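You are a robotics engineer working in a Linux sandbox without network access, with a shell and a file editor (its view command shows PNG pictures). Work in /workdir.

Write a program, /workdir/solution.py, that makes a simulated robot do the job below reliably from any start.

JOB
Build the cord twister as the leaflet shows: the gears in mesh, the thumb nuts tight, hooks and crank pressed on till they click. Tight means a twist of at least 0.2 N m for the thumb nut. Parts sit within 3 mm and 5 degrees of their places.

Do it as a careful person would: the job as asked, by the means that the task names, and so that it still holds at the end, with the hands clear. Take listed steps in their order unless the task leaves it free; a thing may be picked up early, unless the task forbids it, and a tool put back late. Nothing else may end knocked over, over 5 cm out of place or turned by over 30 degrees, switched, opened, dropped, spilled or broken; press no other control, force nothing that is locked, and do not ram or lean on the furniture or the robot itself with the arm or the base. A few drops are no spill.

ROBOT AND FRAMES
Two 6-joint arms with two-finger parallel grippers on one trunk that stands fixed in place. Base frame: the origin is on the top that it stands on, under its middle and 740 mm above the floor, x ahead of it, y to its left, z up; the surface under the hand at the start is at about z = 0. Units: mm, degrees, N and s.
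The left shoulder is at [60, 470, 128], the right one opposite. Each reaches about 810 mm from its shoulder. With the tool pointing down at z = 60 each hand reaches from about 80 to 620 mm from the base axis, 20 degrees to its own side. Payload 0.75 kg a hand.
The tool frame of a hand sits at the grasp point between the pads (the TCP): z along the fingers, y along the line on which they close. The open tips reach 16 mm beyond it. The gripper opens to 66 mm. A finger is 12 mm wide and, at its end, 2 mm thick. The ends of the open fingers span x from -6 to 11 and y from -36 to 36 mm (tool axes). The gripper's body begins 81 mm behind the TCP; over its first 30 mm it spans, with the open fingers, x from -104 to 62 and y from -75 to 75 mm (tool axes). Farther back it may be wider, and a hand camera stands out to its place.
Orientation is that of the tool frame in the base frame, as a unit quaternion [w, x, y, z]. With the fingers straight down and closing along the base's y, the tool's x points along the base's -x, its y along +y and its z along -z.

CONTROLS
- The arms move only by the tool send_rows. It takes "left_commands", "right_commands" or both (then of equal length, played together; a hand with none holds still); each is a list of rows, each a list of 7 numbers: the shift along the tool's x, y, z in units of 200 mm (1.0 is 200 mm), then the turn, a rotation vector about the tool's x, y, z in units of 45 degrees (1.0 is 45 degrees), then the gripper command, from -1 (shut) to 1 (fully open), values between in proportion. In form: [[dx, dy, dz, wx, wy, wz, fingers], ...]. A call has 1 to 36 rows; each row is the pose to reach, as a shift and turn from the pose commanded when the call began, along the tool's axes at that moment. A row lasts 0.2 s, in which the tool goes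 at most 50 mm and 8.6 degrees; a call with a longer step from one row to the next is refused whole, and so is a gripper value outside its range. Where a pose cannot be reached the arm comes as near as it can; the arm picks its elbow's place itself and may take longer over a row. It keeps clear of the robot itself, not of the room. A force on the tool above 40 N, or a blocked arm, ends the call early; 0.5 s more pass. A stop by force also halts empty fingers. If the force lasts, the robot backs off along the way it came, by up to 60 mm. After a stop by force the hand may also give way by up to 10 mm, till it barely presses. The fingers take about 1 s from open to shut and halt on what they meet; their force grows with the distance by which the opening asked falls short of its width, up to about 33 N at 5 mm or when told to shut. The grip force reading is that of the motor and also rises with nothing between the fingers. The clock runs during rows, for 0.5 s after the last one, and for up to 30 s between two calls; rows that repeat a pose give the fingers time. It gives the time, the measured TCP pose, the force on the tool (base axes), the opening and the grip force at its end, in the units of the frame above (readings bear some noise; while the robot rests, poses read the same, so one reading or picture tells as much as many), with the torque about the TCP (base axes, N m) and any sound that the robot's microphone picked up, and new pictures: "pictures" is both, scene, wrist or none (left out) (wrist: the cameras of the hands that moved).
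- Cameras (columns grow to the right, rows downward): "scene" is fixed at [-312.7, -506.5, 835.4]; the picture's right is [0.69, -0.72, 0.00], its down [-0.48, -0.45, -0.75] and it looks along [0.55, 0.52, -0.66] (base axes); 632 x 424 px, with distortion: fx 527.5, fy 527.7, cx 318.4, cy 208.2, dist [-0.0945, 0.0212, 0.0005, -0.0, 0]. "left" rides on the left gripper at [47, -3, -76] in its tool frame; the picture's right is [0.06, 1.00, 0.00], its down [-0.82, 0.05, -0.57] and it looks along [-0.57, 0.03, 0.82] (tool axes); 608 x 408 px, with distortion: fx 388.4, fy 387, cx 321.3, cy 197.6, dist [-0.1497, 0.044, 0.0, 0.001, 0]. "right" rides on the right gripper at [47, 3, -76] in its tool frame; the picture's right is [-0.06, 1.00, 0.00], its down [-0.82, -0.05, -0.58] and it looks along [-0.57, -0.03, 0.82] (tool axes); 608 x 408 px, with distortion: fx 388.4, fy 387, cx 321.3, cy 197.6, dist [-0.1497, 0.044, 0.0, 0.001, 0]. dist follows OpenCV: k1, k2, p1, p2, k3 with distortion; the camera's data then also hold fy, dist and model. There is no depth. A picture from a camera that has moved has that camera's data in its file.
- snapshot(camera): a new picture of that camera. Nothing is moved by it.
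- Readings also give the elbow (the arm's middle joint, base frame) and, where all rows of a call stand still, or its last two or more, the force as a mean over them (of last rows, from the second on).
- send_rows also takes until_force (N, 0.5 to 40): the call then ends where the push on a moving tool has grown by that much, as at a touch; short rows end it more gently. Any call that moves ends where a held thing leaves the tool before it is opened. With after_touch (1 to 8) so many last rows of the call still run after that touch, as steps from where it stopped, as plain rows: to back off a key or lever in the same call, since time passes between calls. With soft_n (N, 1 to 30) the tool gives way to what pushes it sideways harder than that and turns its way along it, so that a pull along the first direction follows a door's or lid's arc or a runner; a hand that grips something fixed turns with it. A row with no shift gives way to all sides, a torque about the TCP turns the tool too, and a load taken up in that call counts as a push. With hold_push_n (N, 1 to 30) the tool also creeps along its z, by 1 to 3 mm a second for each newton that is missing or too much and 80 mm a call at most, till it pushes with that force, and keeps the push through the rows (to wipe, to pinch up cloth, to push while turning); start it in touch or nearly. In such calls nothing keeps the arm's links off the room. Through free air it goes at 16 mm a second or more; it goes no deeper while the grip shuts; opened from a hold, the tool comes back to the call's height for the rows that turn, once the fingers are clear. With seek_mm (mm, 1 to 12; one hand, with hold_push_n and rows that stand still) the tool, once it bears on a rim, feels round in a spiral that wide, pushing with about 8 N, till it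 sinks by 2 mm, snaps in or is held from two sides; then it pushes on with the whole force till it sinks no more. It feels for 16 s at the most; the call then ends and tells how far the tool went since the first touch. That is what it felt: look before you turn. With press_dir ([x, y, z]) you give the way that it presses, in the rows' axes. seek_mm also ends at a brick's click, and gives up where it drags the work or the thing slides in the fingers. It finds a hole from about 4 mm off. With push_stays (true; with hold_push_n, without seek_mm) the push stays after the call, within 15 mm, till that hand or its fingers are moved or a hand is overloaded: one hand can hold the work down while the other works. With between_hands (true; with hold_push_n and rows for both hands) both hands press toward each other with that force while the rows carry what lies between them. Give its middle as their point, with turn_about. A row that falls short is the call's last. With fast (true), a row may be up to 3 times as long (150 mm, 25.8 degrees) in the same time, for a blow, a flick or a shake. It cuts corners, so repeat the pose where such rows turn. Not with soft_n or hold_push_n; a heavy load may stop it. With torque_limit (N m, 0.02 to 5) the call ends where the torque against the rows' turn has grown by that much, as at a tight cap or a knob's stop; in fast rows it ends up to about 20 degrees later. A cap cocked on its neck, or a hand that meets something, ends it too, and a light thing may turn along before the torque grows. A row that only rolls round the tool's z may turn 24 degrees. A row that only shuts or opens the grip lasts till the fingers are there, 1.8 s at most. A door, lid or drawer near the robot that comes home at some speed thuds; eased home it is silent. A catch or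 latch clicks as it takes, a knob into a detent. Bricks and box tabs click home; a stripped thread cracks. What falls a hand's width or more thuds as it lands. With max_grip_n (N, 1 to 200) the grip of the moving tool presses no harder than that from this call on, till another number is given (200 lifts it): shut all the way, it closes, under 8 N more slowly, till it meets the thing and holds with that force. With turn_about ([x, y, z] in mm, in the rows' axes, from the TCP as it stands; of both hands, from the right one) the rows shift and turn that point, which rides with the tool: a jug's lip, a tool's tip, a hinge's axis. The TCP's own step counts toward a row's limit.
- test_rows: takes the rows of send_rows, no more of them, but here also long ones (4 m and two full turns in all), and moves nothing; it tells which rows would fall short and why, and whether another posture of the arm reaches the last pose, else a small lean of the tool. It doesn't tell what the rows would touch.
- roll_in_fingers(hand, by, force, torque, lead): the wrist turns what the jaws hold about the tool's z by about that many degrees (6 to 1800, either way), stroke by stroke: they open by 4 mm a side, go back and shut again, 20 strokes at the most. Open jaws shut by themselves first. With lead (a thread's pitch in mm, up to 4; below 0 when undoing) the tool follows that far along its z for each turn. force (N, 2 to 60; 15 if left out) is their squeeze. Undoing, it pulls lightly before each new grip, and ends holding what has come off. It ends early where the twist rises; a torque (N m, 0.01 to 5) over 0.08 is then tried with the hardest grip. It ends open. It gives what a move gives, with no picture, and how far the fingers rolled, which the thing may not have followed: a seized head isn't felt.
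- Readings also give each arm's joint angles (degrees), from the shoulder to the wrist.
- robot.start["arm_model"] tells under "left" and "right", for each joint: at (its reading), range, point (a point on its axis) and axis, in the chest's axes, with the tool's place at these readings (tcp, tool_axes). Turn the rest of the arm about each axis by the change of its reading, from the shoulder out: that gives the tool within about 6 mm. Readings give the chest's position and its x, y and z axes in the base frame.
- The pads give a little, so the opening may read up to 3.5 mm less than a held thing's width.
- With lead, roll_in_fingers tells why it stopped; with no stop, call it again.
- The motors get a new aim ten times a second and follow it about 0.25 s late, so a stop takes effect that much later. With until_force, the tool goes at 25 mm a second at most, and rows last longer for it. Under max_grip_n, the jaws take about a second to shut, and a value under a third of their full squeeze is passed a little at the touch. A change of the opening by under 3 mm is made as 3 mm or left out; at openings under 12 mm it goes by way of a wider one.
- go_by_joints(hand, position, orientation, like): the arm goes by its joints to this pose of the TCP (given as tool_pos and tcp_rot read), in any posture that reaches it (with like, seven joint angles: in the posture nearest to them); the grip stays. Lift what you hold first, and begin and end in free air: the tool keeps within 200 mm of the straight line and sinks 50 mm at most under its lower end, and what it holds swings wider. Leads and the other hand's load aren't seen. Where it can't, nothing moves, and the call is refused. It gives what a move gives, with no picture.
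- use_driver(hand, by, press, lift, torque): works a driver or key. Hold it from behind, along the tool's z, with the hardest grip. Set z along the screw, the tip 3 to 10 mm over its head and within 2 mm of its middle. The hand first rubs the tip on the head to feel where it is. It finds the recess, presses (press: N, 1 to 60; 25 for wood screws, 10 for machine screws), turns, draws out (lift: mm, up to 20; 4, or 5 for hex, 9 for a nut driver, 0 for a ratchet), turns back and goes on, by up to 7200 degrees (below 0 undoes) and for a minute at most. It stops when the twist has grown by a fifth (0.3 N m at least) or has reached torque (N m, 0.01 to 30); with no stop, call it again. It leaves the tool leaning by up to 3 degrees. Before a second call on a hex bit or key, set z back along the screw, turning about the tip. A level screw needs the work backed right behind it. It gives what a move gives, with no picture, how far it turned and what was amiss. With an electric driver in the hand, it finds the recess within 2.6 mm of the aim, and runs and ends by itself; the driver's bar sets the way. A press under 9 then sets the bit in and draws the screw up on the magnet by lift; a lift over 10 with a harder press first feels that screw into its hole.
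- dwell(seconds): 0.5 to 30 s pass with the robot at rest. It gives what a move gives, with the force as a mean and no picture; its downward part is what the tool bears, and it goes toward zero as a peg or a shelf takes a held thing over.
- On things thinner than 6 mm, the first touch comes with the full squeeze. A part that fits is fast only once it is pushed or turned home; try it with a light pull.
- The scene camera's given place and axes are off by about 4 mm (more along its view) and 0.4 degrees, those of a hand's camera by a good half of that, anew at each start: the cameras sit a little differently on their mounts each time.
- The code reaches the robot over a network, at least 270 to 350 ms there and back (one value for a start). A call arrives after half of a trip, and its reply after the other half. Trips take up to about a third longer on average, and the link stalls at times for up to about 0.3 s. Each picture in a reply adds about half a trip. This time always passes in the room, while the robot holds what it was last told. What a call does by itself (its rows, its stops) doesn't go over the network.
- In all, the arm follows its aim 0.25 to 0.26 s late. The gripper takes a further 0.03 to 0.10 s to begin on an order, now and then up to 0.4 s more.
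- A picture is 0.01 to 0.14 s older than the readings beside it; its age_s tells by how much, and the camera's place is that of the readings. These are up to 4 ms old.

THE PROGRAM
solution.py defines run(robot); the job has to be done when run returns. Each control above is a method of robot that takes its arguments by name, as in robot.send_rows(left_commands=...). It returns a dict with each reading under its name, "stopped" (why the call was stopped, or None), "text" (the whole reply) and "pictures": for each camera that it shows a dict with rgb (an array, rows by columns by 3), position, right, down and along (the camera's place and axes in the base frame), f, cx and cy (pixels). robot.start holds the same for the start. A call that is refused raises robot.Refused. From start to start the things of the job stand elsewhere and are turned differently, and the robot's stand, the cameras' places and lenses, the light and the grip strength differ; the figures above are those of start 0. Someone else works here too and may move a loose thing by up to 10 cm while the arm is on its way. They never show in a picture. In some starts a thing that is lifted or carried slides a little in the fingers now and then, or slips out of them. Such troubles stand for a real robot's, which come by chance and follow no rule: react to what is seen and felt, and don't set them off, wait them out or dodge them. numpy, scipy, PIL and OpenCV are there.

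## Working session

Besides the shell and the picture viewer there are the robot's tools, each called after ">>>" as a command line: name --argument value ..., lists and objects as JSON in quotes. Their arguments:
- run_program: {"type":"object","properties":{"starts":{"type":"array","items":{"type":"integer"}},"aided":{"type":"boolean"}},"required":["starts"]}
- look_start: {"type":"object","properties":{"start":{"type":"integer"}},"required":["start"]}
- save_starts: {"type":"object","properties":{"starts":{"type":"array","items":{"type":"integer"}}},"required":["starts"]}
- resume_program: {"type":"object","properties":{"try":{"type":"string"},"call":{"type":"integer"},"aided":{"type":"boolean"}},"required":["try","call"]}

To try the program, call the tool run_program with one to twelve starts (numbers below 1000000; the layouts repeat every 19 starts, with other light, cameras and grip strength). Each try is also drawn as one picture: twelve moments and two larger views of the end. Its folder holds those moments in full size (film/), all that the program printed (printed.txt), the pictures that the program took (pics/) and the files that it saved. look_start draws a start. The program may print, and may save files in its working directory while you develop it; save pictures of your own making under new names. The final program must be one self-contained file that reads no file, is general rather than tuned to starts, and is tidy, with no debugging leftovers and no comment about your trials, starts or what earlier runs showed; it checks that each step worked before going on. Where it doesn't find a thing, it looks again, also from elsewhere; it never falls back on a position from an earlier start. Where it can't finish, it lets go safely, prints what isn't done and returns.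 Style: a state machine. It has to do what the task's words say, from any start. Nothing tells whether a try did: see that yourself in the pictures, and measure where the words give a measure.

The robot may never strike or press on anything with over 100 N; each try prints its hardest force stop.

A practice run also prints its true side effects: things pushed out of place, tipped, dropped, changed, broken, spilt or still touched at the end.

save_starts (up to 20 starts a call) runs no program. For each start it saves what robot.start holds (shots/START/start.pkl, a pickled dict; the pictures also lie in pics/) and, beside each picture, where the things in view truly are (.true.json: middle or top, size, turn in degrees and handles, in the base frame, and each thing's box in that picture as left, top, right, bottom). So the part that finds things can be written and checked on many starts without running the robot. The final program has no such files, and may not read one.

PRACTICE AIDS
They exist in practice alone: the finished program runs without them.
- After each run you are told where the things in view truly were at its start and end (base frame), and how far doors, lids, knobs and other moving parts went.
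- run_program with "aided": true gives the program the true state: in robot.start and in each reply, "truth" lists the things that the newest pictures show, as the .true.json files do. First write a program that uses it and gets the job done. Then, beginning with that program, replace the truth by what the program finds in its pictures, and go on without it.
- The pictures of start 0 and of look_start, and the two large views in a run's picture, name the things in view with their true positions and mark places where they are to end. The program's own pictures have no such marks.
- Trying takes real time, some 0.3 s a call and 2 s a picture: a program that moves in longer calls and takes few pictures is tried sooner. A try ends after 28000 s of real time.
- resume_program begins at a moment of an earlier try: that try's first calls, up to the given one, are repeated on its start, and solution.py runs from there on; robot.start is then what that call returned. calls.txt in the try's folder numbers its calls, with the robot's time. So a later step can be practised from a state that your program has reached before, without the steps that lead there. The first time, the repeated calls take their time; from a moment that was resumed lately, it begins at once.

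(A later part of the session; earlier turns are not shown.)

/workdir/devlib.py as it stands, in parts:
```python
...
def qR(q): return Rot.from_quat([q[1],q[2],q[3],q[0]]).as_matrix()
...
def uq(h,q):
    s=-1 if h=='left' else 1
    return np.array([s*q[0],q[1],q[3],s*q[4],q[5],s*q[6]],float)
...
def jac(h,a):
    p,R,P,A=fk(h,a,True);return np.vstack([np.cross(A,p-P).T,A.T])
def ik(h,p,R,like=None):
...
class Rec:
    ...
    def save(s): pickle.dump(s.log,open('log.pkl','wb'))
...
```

>>> run_program --starts '[0,19,38]' --aided true

```text
start 0: the program ran to its end; ended at 134 s after 78 calls; force stops 0; side effects: none; picture: runs/004_start0/film.png
truly, at the start (base frame, mm): twister base middle [315.0, 140.0, 29.0], turned -90.0 degrees; middle gear middle [382.0, 505.0, 11.0], turned 144.0 degrees; crank gear middle [150.0, 177.0, 21.0], turned -100.0 degrees; small gear middle [263.0, 445.0, 21.0], turned -137.0 degrees; spacer sleeve middle [252.0, 291.0, 13.0], turned 146.0 degrees; small gear middle [441.0, 153.0, 21.0], turned -147.0 degrees; spacer sleeve middle [228.0, 523.0, 13.0], turned -180.0 degrees; small gear middle [430.0, 321.0, 21.0], turned 6.0 degrees; spacer sleeve middle [147.0, 348.0, 13.0], turned 149.0 degrees; cover plate middle [150.0, -105.0, 13.0], turned -5.0 degrees; thumb nut middle [433.0, 89.0, 7.0], turned 26.0 degrees; cord hook middle [472.0, -211.0, 8.0], turned 113.0 degrees; thumb nut middle [360.0, 341.0, 7.0], turned -108.0 degrees; thumb nut middle [312.0, -213.0, 7.0], turned 123.0 degrees; cord hook middle [295.0, -59.0, 8.0], turned -78.0 degrees; hand crank middle [124.0, 82.0, 9.0], turned -136.0 degrees
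truly, at the end (base frame, mm): twister base middle [315.0, 140.0, 29.0], turned -90.0 degrees; middle gear middle [382.0, 505.0, 11.0], turned 144.0 degrees; crank gear middle [150.0, 177.0, 21.0], turned -100.0 degrees; small gear middle [263.0, 445.0, 21.0], turned -137.0 degrees; spacer sleeve middle [252.0, 291.0, 13.0], turned 146.0 degrees; small gear middle [441.0, 153.0, 21.0], turned -147.0 degrees; spacer sleeve middle [228.0, 523.0, 13.0], turned -180.0 degrees; small gear middle [430.0, 321.0, 21.0], turned 6.0 degrees; spacer sleeve middle [147.0, 348.0, 13.0], turned 149.0 degrees; cover plate middle [150.0, -105.0, 13.0], turned -5.0 degrees; thumb nut middle [433.0, 89.0, 7.0], turned 26.0 degrees; thumb nut middle [360.0, 341.0, 7.0], turned -108.0 degrees; thumb nut middle [312.0, -213.0, 7.0], turned 123.0 degrees; cord hook middle [295.0, -59.0, 8.0], turned -78.0 degrees; hand crank middle [124.0, 82.0, 9.0], turned -136.0 degrees; peg board middle [400.0, -100.0, 13.0], turned -90.0 degrees
 gap 66.0 q [52.  14.5  0.  91.4 -0.1 90.1  2.2] None
left cmd [286.  179.2 135.1] err [ 0.2  2.2 -4.6] aerr [1.2 0.2 0.1] F [-2.3  2.4 -1.6] gap 66.0 q [52.  14.5  0.  91.1 -0.1 90.4  2.2] None
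left cmd [286.  179.2 131.1] err [ 1.4  0.5 -0.9] aerr [ 0.8 -0.3  0.1] F [ 0.7 -2.4  0.6] gap 66.0 q [52.  14.5  0.  91.1 -0.1 89.8  2.2] None
time: 110.4
left_tool_pos: [287.4, 179.9, 130.0]
left_tcp_rot: [-0.119, 0.417, 0.899, 0.062]
left_ft_force: [0.7, -1.4, 1.0]
left_mean force: [0.83, -1.34, 0.5]
left_torque: [0.03, 0.04, 0.01]
left_finger_gap: 66.0
left_grip_force: 0.0
left_joint angles: [52.0, 14.5, 0.0, 91.2, -0.1, 89.8, 2.2]
left_elbow: [142.1, 365.0, 403.9]
right_tool_pos: [394.9, -469.3, 202.2]
right_tcp_rot: [-0.01, -0.002, 1.0, -0.002]
right_ft_force: [-1.1, -0.3, -0.2]
right_mean force: [0.01, 0.01, 0.02]
right_torque: [-0.04, -0.01, 0.03]
right_finger_gap: 66.0
right_grip_force: 0.0
right_joint angles: [0.3, -3.6, 0.0, 99.2, -0.2, 85.6, 0.0]
right_elbow: [100.0, -470.1, 431.2]
chest position: [0.1, -0.0, 128.1]
chest axes: [[1.0, 0.0, 0.0], [0.0, 1.0, 0.0], [0.0, 0.0, 1.0]]
left cmd [300. 400. 200.] err [ 1.6  1.7 -1.5] aerr [ 0.2 -0.1 -0.3] F [ 3.9 -1.7  2.6] gap 66.0 q [ 15.9 -20.1   0.  116.2  -0.2  83.9  15.6] None
right cmd [270.5   9.  168.5] err [ 0.1 -3.2 -8.3] aerr [-1.1 -0.5 -0.3] F [-4.1 -9.8 -2.4] gap 66.0 q [66.4 31.1  0.  57.9 -0.6 86.9 -3.3] None
right cmd [254.  -36.4 161.4] err [  1.9   2.5 -12.4] aerr [-1.9 -0.2 -0.1] F [3.6 7.3 0. ] gap 66.0 q [65.8 15.5  0.  85.6  0.1 65.6 -4.3] None
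right cmd [206.6 -53.8 226.7] err [  3.8  -1.6 -17.3] aerr [-2.3 -0.3 -0. ] F [ 0.5  0.4 -3.2] gap 66.0 q [71.4 10.7  0.  80.2 -3.1 81.4 11.5] None
right cmd [ 318.  -138.2  238.8] err [  1.   -2.  -10.2] aerr [-1.4  0.1 -0.1] F [-0.7  0.2 -3.4] gap 66.0 q [ 47.5   4.7   0.   85.1   9.3  80.3 -43.2] None
right cmd [152.  -59.  262.2] err [ 0.5  1.2 -7.5] aerr [-1.2 -0.8  0.1] F [-0.5 -6.7 -3.9] gap 66.0 q [80.3  7.4  0.  76.2 -6.1 88.9 29.7] None
right cmd [ 259.3 -193.3  242.5] err [ 1.3  1.6 -3.6] aerr [-1.2 -0.4  0. ] F [2.5 5.1 3.2] gap 66.0 q [ 48.9 -14.    0.  105.1   9.5  72.5 -32.8] None
skip 380 100 35 [347.40515419 -26.50245038 245.6       ]
right cmd [152.4  42.7 229.9] err [ 0.2  1.1 -7.7] aerr [-1.3 -0.9  0.2] F [ -0.8 -12.8  -5.4] gap 66.0 q [ 81.7  37.2   0.   35.4  -5.2 105.5  49.9] None
right cmd [263.7  -9.8 115.8] err [  0.5  -0.4 -11. ] aerr [-1.8 -0.3 -0.2] F [ 3.6  8.1 -0.7] gap 66.0 q [66.  19.4  0.  89.4  0.3 52.7 -4.1] None

start 19: the program ran to its end; ended at 129 s after 78 calls; force stops 0; side effects: none; picture: runs/004_start19/film.png
truly, at the start (base frame, mm): twister base middle [315.0, 140.0, 29.0], turned -90.0 degrees; middle gear middle [382.0, 505.0, 11.0], turned 144.0 degrees; crank gear middle [150.0, 177.0, 21.0], turned -100.0 degrees; small gear middle [263.0, 445.0, 21.0], turned -137.0 degrees; spacer sleeve middle [252.0, 291.0, 13.0], turned 146.0 degrees; small gear middle [441.0, 153.0, 21.0], turned -147.0 degrees; spacer sleeve middle [228.0, 523.0, 13.0], turned -180.0 degrees; small gear middle [430.0, 321.0, 21.0], turned 6.0 degrees; spacer sleeve middle [147.0, 348.0, 13.0], turned 149.0 degrees; cover plate middle [150.0, -105.0, 13.0], turned -5.0 degrees; thumb nut middle [433.0,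 89.0, 7.0], turned 26.0 degrees; cord hook middle [472.0, -211.0, 8.0], turned 113.0 degrees; thumb nut middle [360.0, 341.0, 7.0], turned -108.0 degrees; cord hook middle [53.0, 90.0, 8.0], turned 35.0 degrees; thumb nut middle [312.0, -213.0, 7.0], turned 123.0 degrees; cord hook middle [295.0, -59.0, 8.0], turned -78.0 degrees
truly, at the end (base frame, mm): twister base middle [315.0, 140.0, 29.0], turned -90.0 degrees; middle gear middle [382.0, 505.0, 11.0], turned 144.0 degrees; crank gear middle [150.0, 177.0, 21.0], turned -100.0 degrees; small gear middle [263.0, 445.0, 21.0], turned -137.0 degrees; spacer sleeve middle [252.0, 291.0, 13.0], turned 146.0 degrees; small gear middle [441.0, 153.0, 21.0], turned -147.0 degrees; spacer sleeve middle [228.0, 523.0, 13.0], turned -180.0 degrees; small gear middle [430.0, 321.0, 21.0], turned 6.0 degrees; spacer sleeve middle [147.0, 348.0, 13.0], turned 149.0 degrees; cover plate middle [150.0, -105.0, 13.0], turned -5.0 degrees; thumb nut middle [433.0, 89.0, 7.0], turned 26.0 degrees; cord hook middle [472.0, -211.0, 8.0], turned 113.0 degrees; thumb nut middle [360.0, 341.0, 7.0], turned -108.0 degrees; cord hook middle [53.0, 90.0, 8.0], turned 35.0 degrees; cord hook middle [295.0, -59.0, 8.0], turned -78.0 degrees; hand crank middle [124.0, 82.0, 9.0], turned -136.0 degrees
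1.8 -1.2] gap 66.0 q [51.8 14.6  0.  91.2  0.1 89.8  2. ] None
left cmd [286.  179.2 135.1] err [ 0.5  2.  -5.5] aerr [1.  0.3 0.1] F [-2.7  2.1 -2.5] gap 66.0 q [51.8 14.6  0.  91.2  0.1 90.2  2. ] None
left cmd [286.  179.2 131.1] err [ 1.4  1.1 -1.7] aerr [ 0.7 -0.1  0.2] F [0.  0.1 0.1] gap 66.0 q [51.8 14.6  0.  91.2  0.1 89.8  2. ] None
time: 106.3
left_tool_pos: [287.4, 180.3, 129.3]
left_tcp_rot: [-0.12, 0.417, 0.899, 0.061]
left_ft_force: [0.7, -0.3, 0.7]
left_mean force: [-0.06, 0.33, 0.19]
left_torque: [0.06, -0.01, -0.04]
left_finger_gap: 66.0
left_grip_force: 0.1
left_joint angles: [51.8, 14.6, 0.0, 91.2, 0.1, 89.8, 2.0]
left_elbow: [141.8, 364.9, 403.0]
right_tool_pos: [395.0, -469.1, 202.1]
right_tcp_rot: [-0.01, -0.003, 1.0, -0.003]
right_ft_force: [0.7, -0.3, -0.4]
right_mean force: [0.03, -0.16, 0.05]
right_torque: [-0.03, 0.0, 0.02]
right_finger_gap: 66.0
right_grip_force: 0.1
right_joint angles: [0.4, -3.7, 0.0, 99.3, -0.4, 85.6, 0.1]
right_elbow: [100.0, -470.0, 430.8]
chest position: [-0.1, -0.1, 128.1]
chest axes: [[1.0, 0.0, 0.0], [0.0, 1.0, 0.0], [0.0, 0.0, 1.0]]
left cmd [300. 400. 200.] err [ 3.  -0.5  1.1] aerr [ 0.5 -0.  -0.3] F [ 5.  -1.8  2.3] gap 66.0 q [ 16.4 -19.7   0.  115.4  -0.4  84.4  16. ] None
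right cmd [270.5   9.  168.5] err [ 1.4 -2.7 -5.8] aerr [-1.3 -0.4 -0.3] F [-3.3 -9.5 -2.6] gap 66.0 q [66.2 31.5  0.  56.7 -0.6 87.8 -3.5] None
right cmd [254.  -36.4 161.4] err [  0.7   0.3 -11.5] aerr [-2.  -0.3 -0.1] F [3.8 7.  0.5] gap 66.0 q [65.8 15.   0.  86.1  0.  65.7 -4.4] None
right cmd [206.6 -53.8 226.7] err [  1.1  -0.6 -14.9] aerr [-2.3 -0.5  0.3] F [ 1.1  2.2 -3.3] gap 66.0 q [71.9 10.7  0.  79.8 -3.2 81.9 11.7] None
right cmd [ 318.  -138.2  238.8] err [-0.1 -1.7 -9.3] aerr [-1.8  0.1 -0.2] F [-2.2 -1.  -3.1] gap 66.0 q [ 47.8   4.7   0.   84.9   8.9  80.7 -42.8] None
right cmd [152.  -59.  262.2] err [ 0.1 -3.2 -6.8] aerr [-1.4 -0.7  0.4] F [-0.3 -7.4 -4.5] gap 66.0 q [80.   6.6  0.  77.1 -5.8 88.9 29.2] None
right cmd [ 259.3 -193.3  242.5] err [ 1.   1.3 -4.8] aerr [-1.  -0.5 -0.2] F [3.9 4.3 1.2] gap 66.0 q [ 48.9 -14.2   0.  105.6   9.6  72.1 -32.7] None
skip 380 100 35 [347.40515419 -26.50245038 245.6       ]
right cmd [152.4  42.7 229.9] err [ 0.4 -0.6 -8.3] aerr [-1.6 -0.9  0.3] F [ -1.8 -11.5  -4.8] gap 66.0 q [ 81.6  36.8   0.   36.3  -5.1 105.3  49.7] None
right cmd [263.7  -9.8 115.8] err [  2.   -2.5 -13.5] aerr [-1.8 -0.6 -0.4] F [2.9 7.2 0. ] gap 66.0 q [65.7 19.3  0.  90.1  0.2 52.1 -4.2] None

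start 38: the program ran to its end; ended at 119 s after 78 calls; force stops 0; side effects: none; picture: runs/004_start38/film.png
truly, at the start (base frame, mm): twister base middle [315.0, 140.0, 29.0], turned -90.0 degrees; middle gear middle [382.0, 505.0, 11.0], turned 144.0 degrees; crank gear middle [150.0, 177.0, 21.0], turned -100.0 degrees; small gear middle [263.0, 445.0, 21.0], turned -137.0 degrees; spacer sleeve middle [252.0, 291.0, 13.0], turned 146.0 degrees; small gear middle [441.0, 153.0, 21.0], turned -147.0 degrees; spacer sleeve middle [228.0, 523.0, 13.0], turned -180.0 degrees; small gear middle [430.0, 321.0, 21.0], turned 6.0 degrees; spacer sleeve middle [147.0, 348.0, 13.0], turned 149.0 degrees; cover plate middle [150.0, -105.0, 13.0], turned -5.0 degrees; thumb nut middle [433.0, 89.0, 7.0], turned 26.0 degrees; cord hook middle [472.0, -211.0, 8.0], turned 113.0 degrees; thumb nut middle [360.0, 341.0, 7.0], turned -108.0 degrees; cord hook middle [53.0, 90.0, 8.0], turned 35.0 degrees; thumb nut middle [312.0, -213.0, 7.0], turned 123.0 degrees; cord hook middle [295.0, -59.0, 8.0], turned -78.0 degrees
truly, at the end (base frame, mm): twister base middle [315.0, 140.0, 29.0], turned -90.0 degrees; middle gear middle [382.0, 505.0, 11.0], turned 144.0 degrees; crank gear middle [150.0, 177.0, 21.0], turned -100.0 degrees; small gear middle [263.0, 445.0, 21.0], turned -137.0 degrees; spacer sleeve middle [252.0, 291.0, 13.0], turned 146.0 degrees; small gear middle [441.0, 153.0, 21.0], turned -147.0 degrees; spacer sleeve middle [228.0, 523.0, 13.0], turned -180.0 degrees; small gear middle [430.0, 321.0, 21.0], turned 6.0 degrees; spacer sleeve middle [147.0, 348.0, 13.0], turned 149.0 degrees; cover plate middle [150.0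, -105.0, 13.0], turned -5.0 degrees; thumb nut middle [433.0, 89.0, 7.0], turned 26.0 degrees; cord hook middle [472.0, -211.0, 8.0], turned 113.0 degrees; thumb nut middle [360.0, 341.0, 7.0], turned -108.0 degrees; cord hook middle [53.0, 90.0, 8.0], turned 35.0 degrees; cord hook middle [295.0, -59.0, 8.0], turned -78.0 degrees; hand crank middle [124.0, 82.0, 9.0], turned -136.0 degrees
[ 52.7  18.7   0.   73.7  -2.3 110.   -2.2] None
left cmd [286.  179.2 135.1] err [ 8.1 -4.  63.2] aerr [ 6.8  3.4 -4.7] F [-2.6  4.7 -3.2] gap 65.9 q [ 52.7  18.7   0.   73.3  -2.3 110.4  -2.2] None
left cmd [286.  179.2 131.1] err [ 9.2 -5.2 66.7] aerr [ 6.4  3.  -4.7] F [ 2.6 -1.6  1.5] gap 65.9 q [ 52.7  18.6   0.   73.3  -2.3 109.9  -2.2] None
time: 96.1
left_tool_pos: [295.0, 174.0, 197.5]
left_tcp_rot: [-0.163, 0.45, 0.873, 0.099]
left_ft_force: [1.4, -0.9, -0.1]
left_mean force: [1.81, -2.08, 1.24]
left_torque: [0.02, 0.02, -0.03]
left_finger_gap: 65.9
left_grip_force: 0.1
left_joint angles: [52.7, 18.6, 0.0, 73.4, -2.3, 109.9, -2.2]
left_elbow: [151.9, 348.9, 393.0]
right_tool_pos: [287.2, 2.2, 208.5]
right_tcp_rot: [-0.005, -0.006, 1.0, -0.011]
right_ft_force: [-0.5, -1.0, -0.3]
right_mean force: [-0.15, -0.26, -0.08]
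right_torque: [0.04, 0.0, 0.02]
right_finger_gap: 65.9
right_grip_force: 0.1
right_joint angles: [64.3, 41.8, 0.0, 29.4, 0.0, 110.1, 63.6]
right_elbow: [166.1, -249.9, 311.8]
chest position: [0.2, -0.0, 127.9]
chest axes: [[1.0, 0.0, 0.0], [0.0, 1.0, 0.0], [0.0, 0.0, 1.0]]
left cmd [300. 400. 200.] err [ 30.5 -16.7  86.8] aerr [ 6.   3.7 -5. ] F [ 4.4 -2.6  3.7] gap 65.9 q [ 21.  -10.    0.   90.1  -4.7 105.2  14.8] None
right cmd [270.5   9.  168.5] err [ 2.7 -0.5 -5.9] aerr [-0.8  0.1 -0.5] F [ 5.1 11.3  2.5] gap 65.9 q [65.9 31.9  0.  56.2  0.1 87.7 -3.7] None
right cmd [254.  -36.4 161.4] err [-1.4  1.8 -3.3] aerr [-0.7 -0.  -0.1] F [2.9 8.6 1.1] gap 65.9 q [65.8 14.2  0.  85.9  1.  65.6 -4.6] None
right cmd [206.6 -53.8 226.7] err [ 0.4 -1.8 -7.4] aerr [-0.9  0.2  0.3] F [ 0.6  1.1 -4.3] gap 65.9 q [71.4  9.6  0.  79.9 -2.  81.6 11.1] None
right cmd [ 318.  -138.2  238.8] err [ 0.3 -0.8 -3.8] aerr [ 0.   0.8 -0.2] F [ 1.   2.5 -1.1] gap 65.9 q [ 46.9   4.3   0.   84.7  10.9  80.5 -43.6] None
right cmd [152.  -59.  262.2] err [-1.2 -3.9  2.1] aerr [ 0.4 -0.5  0.3] F [ 0.2 -6.6 -3.7] gap 65.9 q [80.   5.5  0.  77.  -5.4 88.5 29.3] None
right cmd [ 259.3 -193.3  242.5] err [-0.4 -1.  -0.3] aerr [0.2 0.2 0.2] F [3.5 4.9 3. ] gap 65.9 q [ 47.9 -15.    0.  105.7  11.3  72.5 -34.1] None
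skip 380 100 35 [347.40515419 -26.50245038 245.6       ]
right cmd [152.4  42.7 229.9] err [ 1.6 -2.3  2. ] aerr [ 0.  -0.3  0.2] F [ -2.8 -11.5  -6.3] gap 65.9 q [ 81.2  35.4   0.   36.6  -4.3 104.7  49.7] None
right cmd [263.7  -9.8 115.8] err [-1.1 -0.8 -4.7] aerr [-0.5  0.2 -0.1] F [2.2 7.7 0.3] gap 65.9 q [65.6 18.5  0.  89.8  1.8 52.4 -5.2] None
```

```bash
cd /workdir; ls -la --time-style=full-iso runs/004_start*/log.pkl; python3 - <<'E'
from devlib import *
np.set_printoptions(suppress=True,linewidth=200)
log=pickle.load(open('runs/004_start0/log.pkl','rb'))
for i,e in enumerate(log):
    if 'pc' not in e or e['h']!='left': continue
    h=e['h'];o=e['o'];a=uq(h,o[h+'_joint angles']);p=np.array(o[h+'_tool_pos']);R=qR(o[h+'_tcp_rot'])
    ar=ik(h,p,R,a);ac=ik(h,e['pc'],e['Rc'],a)
    tau=jac(h,ar).T@np.r_[np.array(o[h+'_ft_force'])/1000,o[h+'_torque']]
    print(i,(e['pc']-[286,179.2,131.1]).round(1),(p-[286,179.2,131.1]).round(1),(ar-ac).round(2),tau.round(2))
from PIL import Image
ims=[e['o']['pictures']['left']['rgb'][::-1,::-1] for e in log if 'left' in e['o'].get('pictures',{})][:16]
Image.fromarray(np.vstack([np.hstack(ims[i*4:i*4+4]) for i in range(4)])).resize((1824,1224)).save('tmp/a.png')
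E
```

```text
-rw-r--r-- 1 agent agent 27906998 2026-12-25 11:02:55.171961634 +0000 runs/004_start0/log.pkl
-rw-r--r-- 1 agent agent 27906981 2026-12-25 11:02:52.967961541 +0000 runs/004_start19/log.pkl
-rw-r--r-- 1 agent agent 27909685 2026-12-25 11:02:44.155961169 +0000 runs/004_start38/log.pkl
0 [ 10.  -36.2  48.3] [ 14.  -33.1  47. ] [ 0.38  0.4  -0.44  0.72  0.47  0.11] [-0.45  0.45  2.33  0.38  1.46  0.05]
1 [14.7 -8.5 46. ] [19.1 -9.6 40.8] [ 0.21  1.51 -1.1   0.43  0.51 -0.44] [-0.29 -0.03 -2.29 -0.11 -1.57 -0.07]
2 [50.2 -8.5 65.7] [53.7 -9.8 60. ] [ 0.19  1.38 -0.74  0.32  0.3  -0.36] [-0.62 -0.26 -2.4   0.14 -1.68 -0.08]
3 [ 77.  -33.8  42.4] [ 78.4 -35.8  36.9] [-0.25  1.12 -0.45  0.6   0.18 -0.38] [-0.52 -0.2  -2.55  0.07 -1.72 -0.09]
4 [32.  99.1 37.4] [33.  97.7 36.5] [-0.35  0.52 -0.4   0.4   0.13  0.28] [ 0.01 -0.35 -2.03  0.05 -1.22  0.06]
5 [-91.   85.1  46. ] [-88.4  84.4  46.4] [-0.06  0.26 -0.21  0.66 -0.22 -0.24] [ 0.23 -0.48 -1.78  0.3  -0.81  0.08]
6 [-95.  -36.2  48.9] [-92.6 -32.3  43.9] [ 0.16  0.1   0.86  0.78 -0.28  0.14] [-0.03  0.6   2.73  0.04  1.47  0.07]
7 [-41.  -94.   24.4] [-42.1 -92.2  22.1] [-0.4   0.22  0.08  0.83  0.49  0.29] [-0.42  0.91  2.81 -0.02  1.59  0.04]
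8 [  26.  -101.4   37.6] [  23.8 -100.    33.8] [-0.41  0.27  0.15  0.77  0.51  0.2 ] [-0.08  0.98  2.65  0.16  1.57  0.06]
9 [ 26.  -43.5   9.4] [ 26.8 -43.9   6.1] [-0.13  0.74 -0.58  0.87  0.47 -0.75] [ 0.04  0.01 -2.21 -0.48 -1.15 -0.03]
10 [ 23.8 -37.9 -10.6] [ 24.6 -34.9 -11. ] [ 0.2  -0.22  0.3   0.47  0.01 -0.5 ] [-0.98  0.31  2.16  0.11  1.32 -0.06]
11 [  4.3  -5.1 -18.8] [  9.1  -5.1 -23.6] [ 0.33  1.38 -0.95  0.45  0.42 -0.45] [ 0.21 -0.07 -2.29  0.02 -1.5  -0.08]
12 [-111.4  132.8   95.6] [-109.4  132.8   96.9] [-0.24  0.06 -0.23  0.71 -0.1  -0.25] [ 0.09 -0.31 -1.44  0.17 -0.7   0.08]
13 [-16.4 235.3 107.7] [-20.4 235.7 103.3] [ 0.3  -0.63  1.29 -0.22 -0.27  0.26] [-0.34  0.19  1.62  0.04  0.75 -0.06]
14 [119.8 201.5 131.1] [117.6 204.4 128.2] [ 0.62 -0.45  1.15 -0.35 -0.41  0.13] [-0.03  0.65  2.31  0.17  1.19 -0.06]
15 [-118.8   17.8  145.7] [-117.1   20.3  139.4] [-0.   -0.02  1.24  0.75 -0.53  0.34] [0.06 0.44 2.17 0.2  1.04 0.05]
16 [-0.  0.  0.] [-1.8  3.  -1. ] [-0.19 -0.15  0.54  0.46  0.25 -0.59] [-0.27  0.87  2.5  -0.21  1.3  -0.07]
17 [2. 0. 0.] [-0.7  2.3 -0.3] [-0.4  -0.33  0.62  0.52  0.14 -0.7 ] [-0.24  0.57  2.44 -0.25  1.34 -0.09]
18 [4. 0. 0.] [ 1.7  1.6 -0.8] [-0.41 -0.16  0.47  0.52  0.11 -0.71] [-0.2   0.92  2.68 -0.17  1.28 -0.06]
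19 [6. 0. 0.] [ 3.8  2.3 -1.3] [-0.34 -0.23  0.67  0.54 -0.02 -0.64] [-0.55  0.74  2.45 -0.43  1.22 -0.08]
20 [8. 0. 0.] [ 6.6  1.6 -2.2] [-0.31  0.01  0.5   0.55 -0.09 -0.62] [-0.18  0.45  2.34 -0.19  1.33 -0.06]
21 [10.  0.  0.] [ 8.1  1.9 -2.5] [-0.31 -0.01  0.61  0.5  -0.08 -0.61] [ 0.17  0.53  2.36 -0.03  1.33 -0.08]
22 [8. 0. 0.] [ 8.2  1.8 -2.4] [-0.13  0.18  0.3   0.6  -0.06 -0.44] [-0.04  0.19  0.49 -0.07  0.3  -0.06]
23 [6. 0. 0.] [ 8.3  1.8 -2.4] [ 0.09  0.42 -0.05  0.66  0.06 -0.23] [-0.08  0.11 -0.46 -0.01 -0.33 -0.01]
24 [4. 0. 0.] [ 7.9  1.5 -2.5] [ 0.25  0.65 -0.38  0.68  0.15 -0.18] [ 0.59 -0.08 -0.99  0.38 -0.66  0.04]
25 [2. 0. 0.] [ 6.5  0.9 -3.3] [ 0.31  0.98 -0.67  0.59  0.32 -0.11] [ 0.15 -0.24 -2.44  0.17 -1.59  0.07]
26 [-0.  0.  0.] [ 4.8  0.2 -3.2] [ 0.28  1.11 -0.87  0.59  0.4  -0.13] [ 0.43 -0.3  -2.09  0.33 -1.26  0.07]
27 [-2.  0.  0.] [ 2.1 -0.1 -4.8] [ 0.16  1.26 -0.74  0.6   0.27 -0.26] [-0.06 -0.09 -2.34  0.09 -1.52  0.11]
28 [-4.  0.  0.] [ 0.6  0.4 -4.7] [ 0.27  1.24 -0.72  0.61  0.28 -0.26] [ 0.05 -0.34 -2.36  0.11 -1.41  0.06]
29 [-2.  0.  0.] [ 0.2  0.3 -4.7] [ 0.    0.99 -0.35  0.54  0.17 -0.52] [-0.21  0.37 -1.39 -0.05 -1.18  0.05]
30 [-0.  0.  0.] [ 0.2  0.2 -4.6] [-0.25  0.7   0.02  0.54 -0.03 -0.67] [-0.18  0.36 -0.64 -0.09 -0.73  0.01]
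31 [2. 0. 0.] [ 0.   0.6 -4.3] [-0.45  0.55  0.24  0.49  0.16 -0.86] [ 0.03  0.82  1.27 -0.07  0.35 -0.05]
32 [4. 0. 0.] [ 0.6  0.  -3.5] [-0.65  0.26  0.44  0.44 -0.02 -1.05] [-0.26  0.63  2.07 -0.22  1.01 -0.06]
33 [-0.  0.  0.] [ 0.8  0.  -3.4] [-0.16  0.7  -0.22  0.47  0.16 -0.56] [-0.03  0.17  0.11  0.    0.03  0.07]
34 [-0.  2.  0.] [ 1.  -0.4 -3.5] [-0.36  1.   -0.67  0.46  0.2  -0.77] [-0.01 -0.29 -1.98  0.02 -1.14  0.02]
35 [-0.  4.  0.] [ 1.   0.8 -4.9] [-0.46  1.29 -0.77  0.5   0.16 -0.77] [-0.32 -0.09 -2.21 -0.27 -1.43 -0.08]
36 [-0.  6.  0.] [ 0.6  2.5 -5.7] [-0.54  1.34 -0.67  0.49  0.03 -0.79] [ 0.13 -0.16 -2.58  0.04 -1.67 -0.07]
37 [-0.  8.  0.] [ 0.4  4.5 -5. ] [-0.56  1.28 -0.72  0.49  0.13 -0.82] [-0.19  0.08 -2.2  -0.16 -1.53 -0.08]
38 [-0. 10.  0.] [ 0.8  6.7 -4.7] [-0.51  1.27 -0.77  0.5   0.18 -0.77] [-0.03 -0.18 -2.33 -0.1  -1.43 -0.07]
39 [-0.  8.  0.] [ 1.1  7.5 -5.5] [-0.23  0.95 -0.15  0.58 -0.11 -0.5 ] [ 0.07  0.26 -0.74  0.03 -0.72 -0.02]
40 [-0.  6.  0.] [ 1.   7.7 -5.3] [-0.03  0.69  0.21  0.58 -0.11 -0.3 ] [-0.19  0.48  0.35 -0.12 -0.13  0.  ]
41 [-0.  4.  0.] [ 0.8  7.8 -4.7] [ 0.13  0.33  0.61  0.62 -0.14 -0.15] [0.04 0.64 1.74 0.09 0.84 0.04]
42 [-0.  2.  0.] [ 1.9  6.3 -2.9] [ 0.3   0.11  0.51  0.64 -0.09 -0.13] [0.47 0.77 2.1  0.33 0.91 0.03]
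43 [-0.  0.  0.] [ 2.1  3.6 -1.6] [ 0.23  0.1   0.26  0.67  0.08 -0.2 ] [0.04 0.7  2.5  0.1  1.25 0.05]
44 [-0. -2.  0.] [ 2.2  1.4 -1.1] [ 0.23  0.11  0.14  0.67  0.19 -0.2 ] [-0.05  0.11  2.14  0.05  1.38  0.05]
45 [-0. -4.  0.] [ 1.4  0.2 -1.8] [ 0.21 -0.06  0.53  0.66 -0.03 -0.22] [0.21 0.62 2.51 0.16 1.33 0.07]
46 [-0. -2.  0.] [ 1.7 -0.3 -1.3] [ 0.06  0.21  0.01  0.58  0.07 -0.36] [0.31 0.23 0.58 0.25 0.35 0.  ]
47 [-0.  0.  0.] [ 1.9 -0.7 -1.5] [-0.12  0.59 -0.5   0.53  0.2  -0.54] [ 0.1  -0.68 -1.93  0.06 -0.91 -0.01]
48 [-0.  2.  0.] [ 1.1  0.4 -3. ] [-0.29  0.87 -0.57  0.49  0.24 -0.69] [-0.41 -0.35 -2.13 -0.23 -1.27 -0.01]
49 [-0.  4.  0.] [ 1.1  2.  -5.1] [-0.33  1.04 -0.39  0.49 -0.12 -0.63] [ 0.04 -0.24 -2.24 -0.07 -1.36 -0.09]
50 [-0.  0.  0.] [ 0.5  2.8 -4.8] [-0.01  0.54  0.34  0.63  0.07 -0.28] [-0.02  0.94  1.86  0.02  0.66  0.01]
51 [-0.  0.  2.] [ 0.1  3.2 -4.3] [ 0.    0.58  0.6   0.58 -0.13 -0.26] [0.28 1.05 1.57 0.17 0.39 0.04]
52 [-0.  0.  4.] [ 0.5  2.7 -3. ] [ 0.    0.73  0.53  0.58 -0.2  -0.25] [0.23 0.92 1.63 0.15 0.53 0.04]
53 [-0.  0.  6.] [ 0.6  2.3 -0.4] [-0.02  0.76  0.36  0.57 -0.07 -0.27] [-0.1   1.24  1.5  -0.04  0.25  0.03]
54 [-0.  0.  8.] [0.3 2.6 0.2] [-0.02  0.91  0.46  0.57 -0.07 -0.27] [-0.07  1.51  1.46 -0.01  0.03  0.03]
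55 [-0.  0. 10.] [0.  3.  1.5] [-0.02  1.02  0.49  0.55  0.05 -0.37] [ 0.09  1.11  1.05  0.06 -0.01  0.03]
56 [-0.  0.  8.] [0.5 2.1 1.6] [-0.06  0.88  0.22  0.59  0.11 -0.42] [ 0.18  1.17  0.06  0.15 -0.57  0.03]
57 [-0.  0.  6.] [0.9 1.6 1.4] [-0.07  0.74  0.02  0.61  0.2  -0.33] [-0.    0.01 -0.9   0.03 -0.61  0.02]
58 [-0.  0.  4.] [2.1 0.1 1.2] [-0.07  0.66 -0.32  0.61  0.09 -0.38] [ 0.09 -0.35 -0.94  0.09 -0.38  0.06]
59 [-0.  0.  2.] [ 2.5 -0.4  0.8] [-0.04  0.59 -0.57  0.57  0.25 -0.35] [ 0.46 -0.59 -1.66  0.29 -0.76  0.04]
60 [-0.  0.  0.] [ 2.7 -0.7 -0.1] [-0.05  0.44 -0.6   0.57  0.19 -0.36] [-0.33 -0.51 -1.4  -0.12 -0.62  0.06]
61 [-0.  0. -2.] [ 2.3 -0.2 -2. ] [-0.05  0.31 -0.45  0.57  0.16 -0.36] [ 0.11 -0.47 -1.39  0.07 -0.66  0.05]
62 [-0.  0. -4.] [ 2.2 -0.1 -3.5] [-0.07  0.19 -0.39  0.61  0.12 -0.4 ] [ 0.25 -0.73 -1.33  0.2  -0.46  0.04]
63 [-0.  0. -2.] [ 1.   1.4 -3.3] [-0.07  0.27 -0.06  0.61  0.21 -0.4 ] [0.12 0.24 0.49 0.05 0.12 0.04]
64 [-0.  0.  0.] [ 0.4  2.1 -2.8] [-0.05  0.42  0.1   0.56  0.27 -0.37] [-0.31  0.55  0.54 -0.13 -0.02  0.07]
65 [-0.  0.  2.] [ 0.   2.6 -2.1] [-0.06  0.54  0.23  0.56  0.29 -0.32] [0.12 0.83 1.27 0.13 0.28 0.03]
66 [-0.  0.  4.] [ 0.2  2.2 -0.6] [-0.07  0.64  0.18  0.56  0.23 -0.32] [-0.12  0.49  1.19 -0.04  0.46 -0.01]
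67 [-0.  0.  0.] [ 1.4  0.5 -0.9] [-0.11  0.43 -0.36  0.6   0.36 -0.42] [-0.34 -0.15 -0.71 -0.19 -0.35  0.  ]
69 [ 14.  220.8  68.9] [ 15.6 222.5  67.4] [ 0.27  0.2   0.12  0.25 -0.37  0.59] [-0.12 -0.3  -1.7  -0.04 -0.79 -0.02]
```

View /workdir/tmp/a.png

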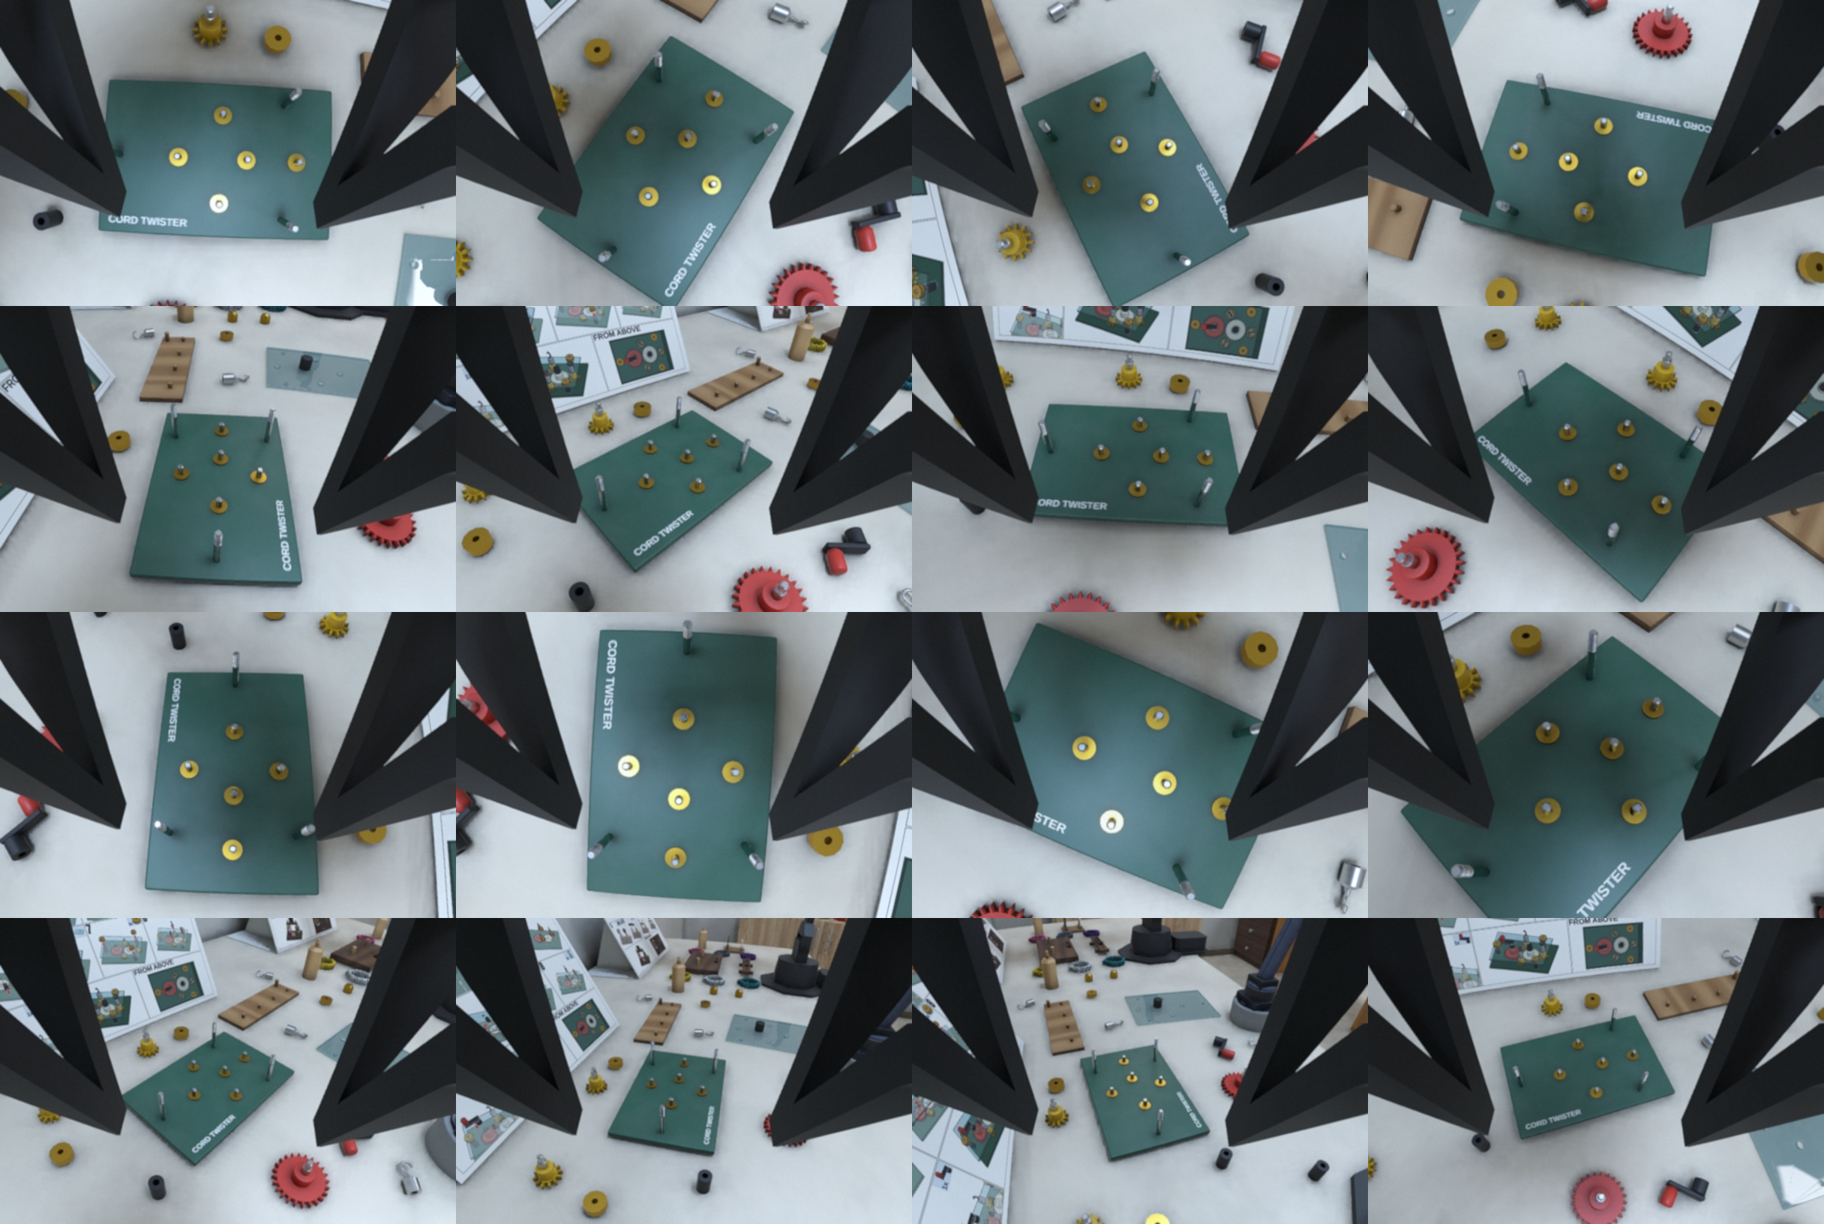

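```bash
cd /workdir; python3 - <<'E'
from devlib import *
from PIL import Image
log=pickle.load(open('runs/004_start0/log.pkl','rb'))
ims=[e['o']['pictures']['left']['rgb'][::-1,::-1] for e in log if 'left' in e['o'].get('pictures',{})]
l7=pickle.load(open(f'runs/003_start0/l7.pkl','rb'))['o']['pictures']['left']['rgb'][::-1,::-1]
a=cv2.resize(ims[6][110:310,150:450],None,fx=3,fy=3,interpolation=cv2.INTER_CUBIC)
b=cv2.resize(l7[90:390,200:500],None,fx=2,fy=2,interpolation=cv2.INTER_CUBIC)
Image.fromarray(np.hstack([a,b])).save('tmp/a.png')
E
```

```text
(no output)
```

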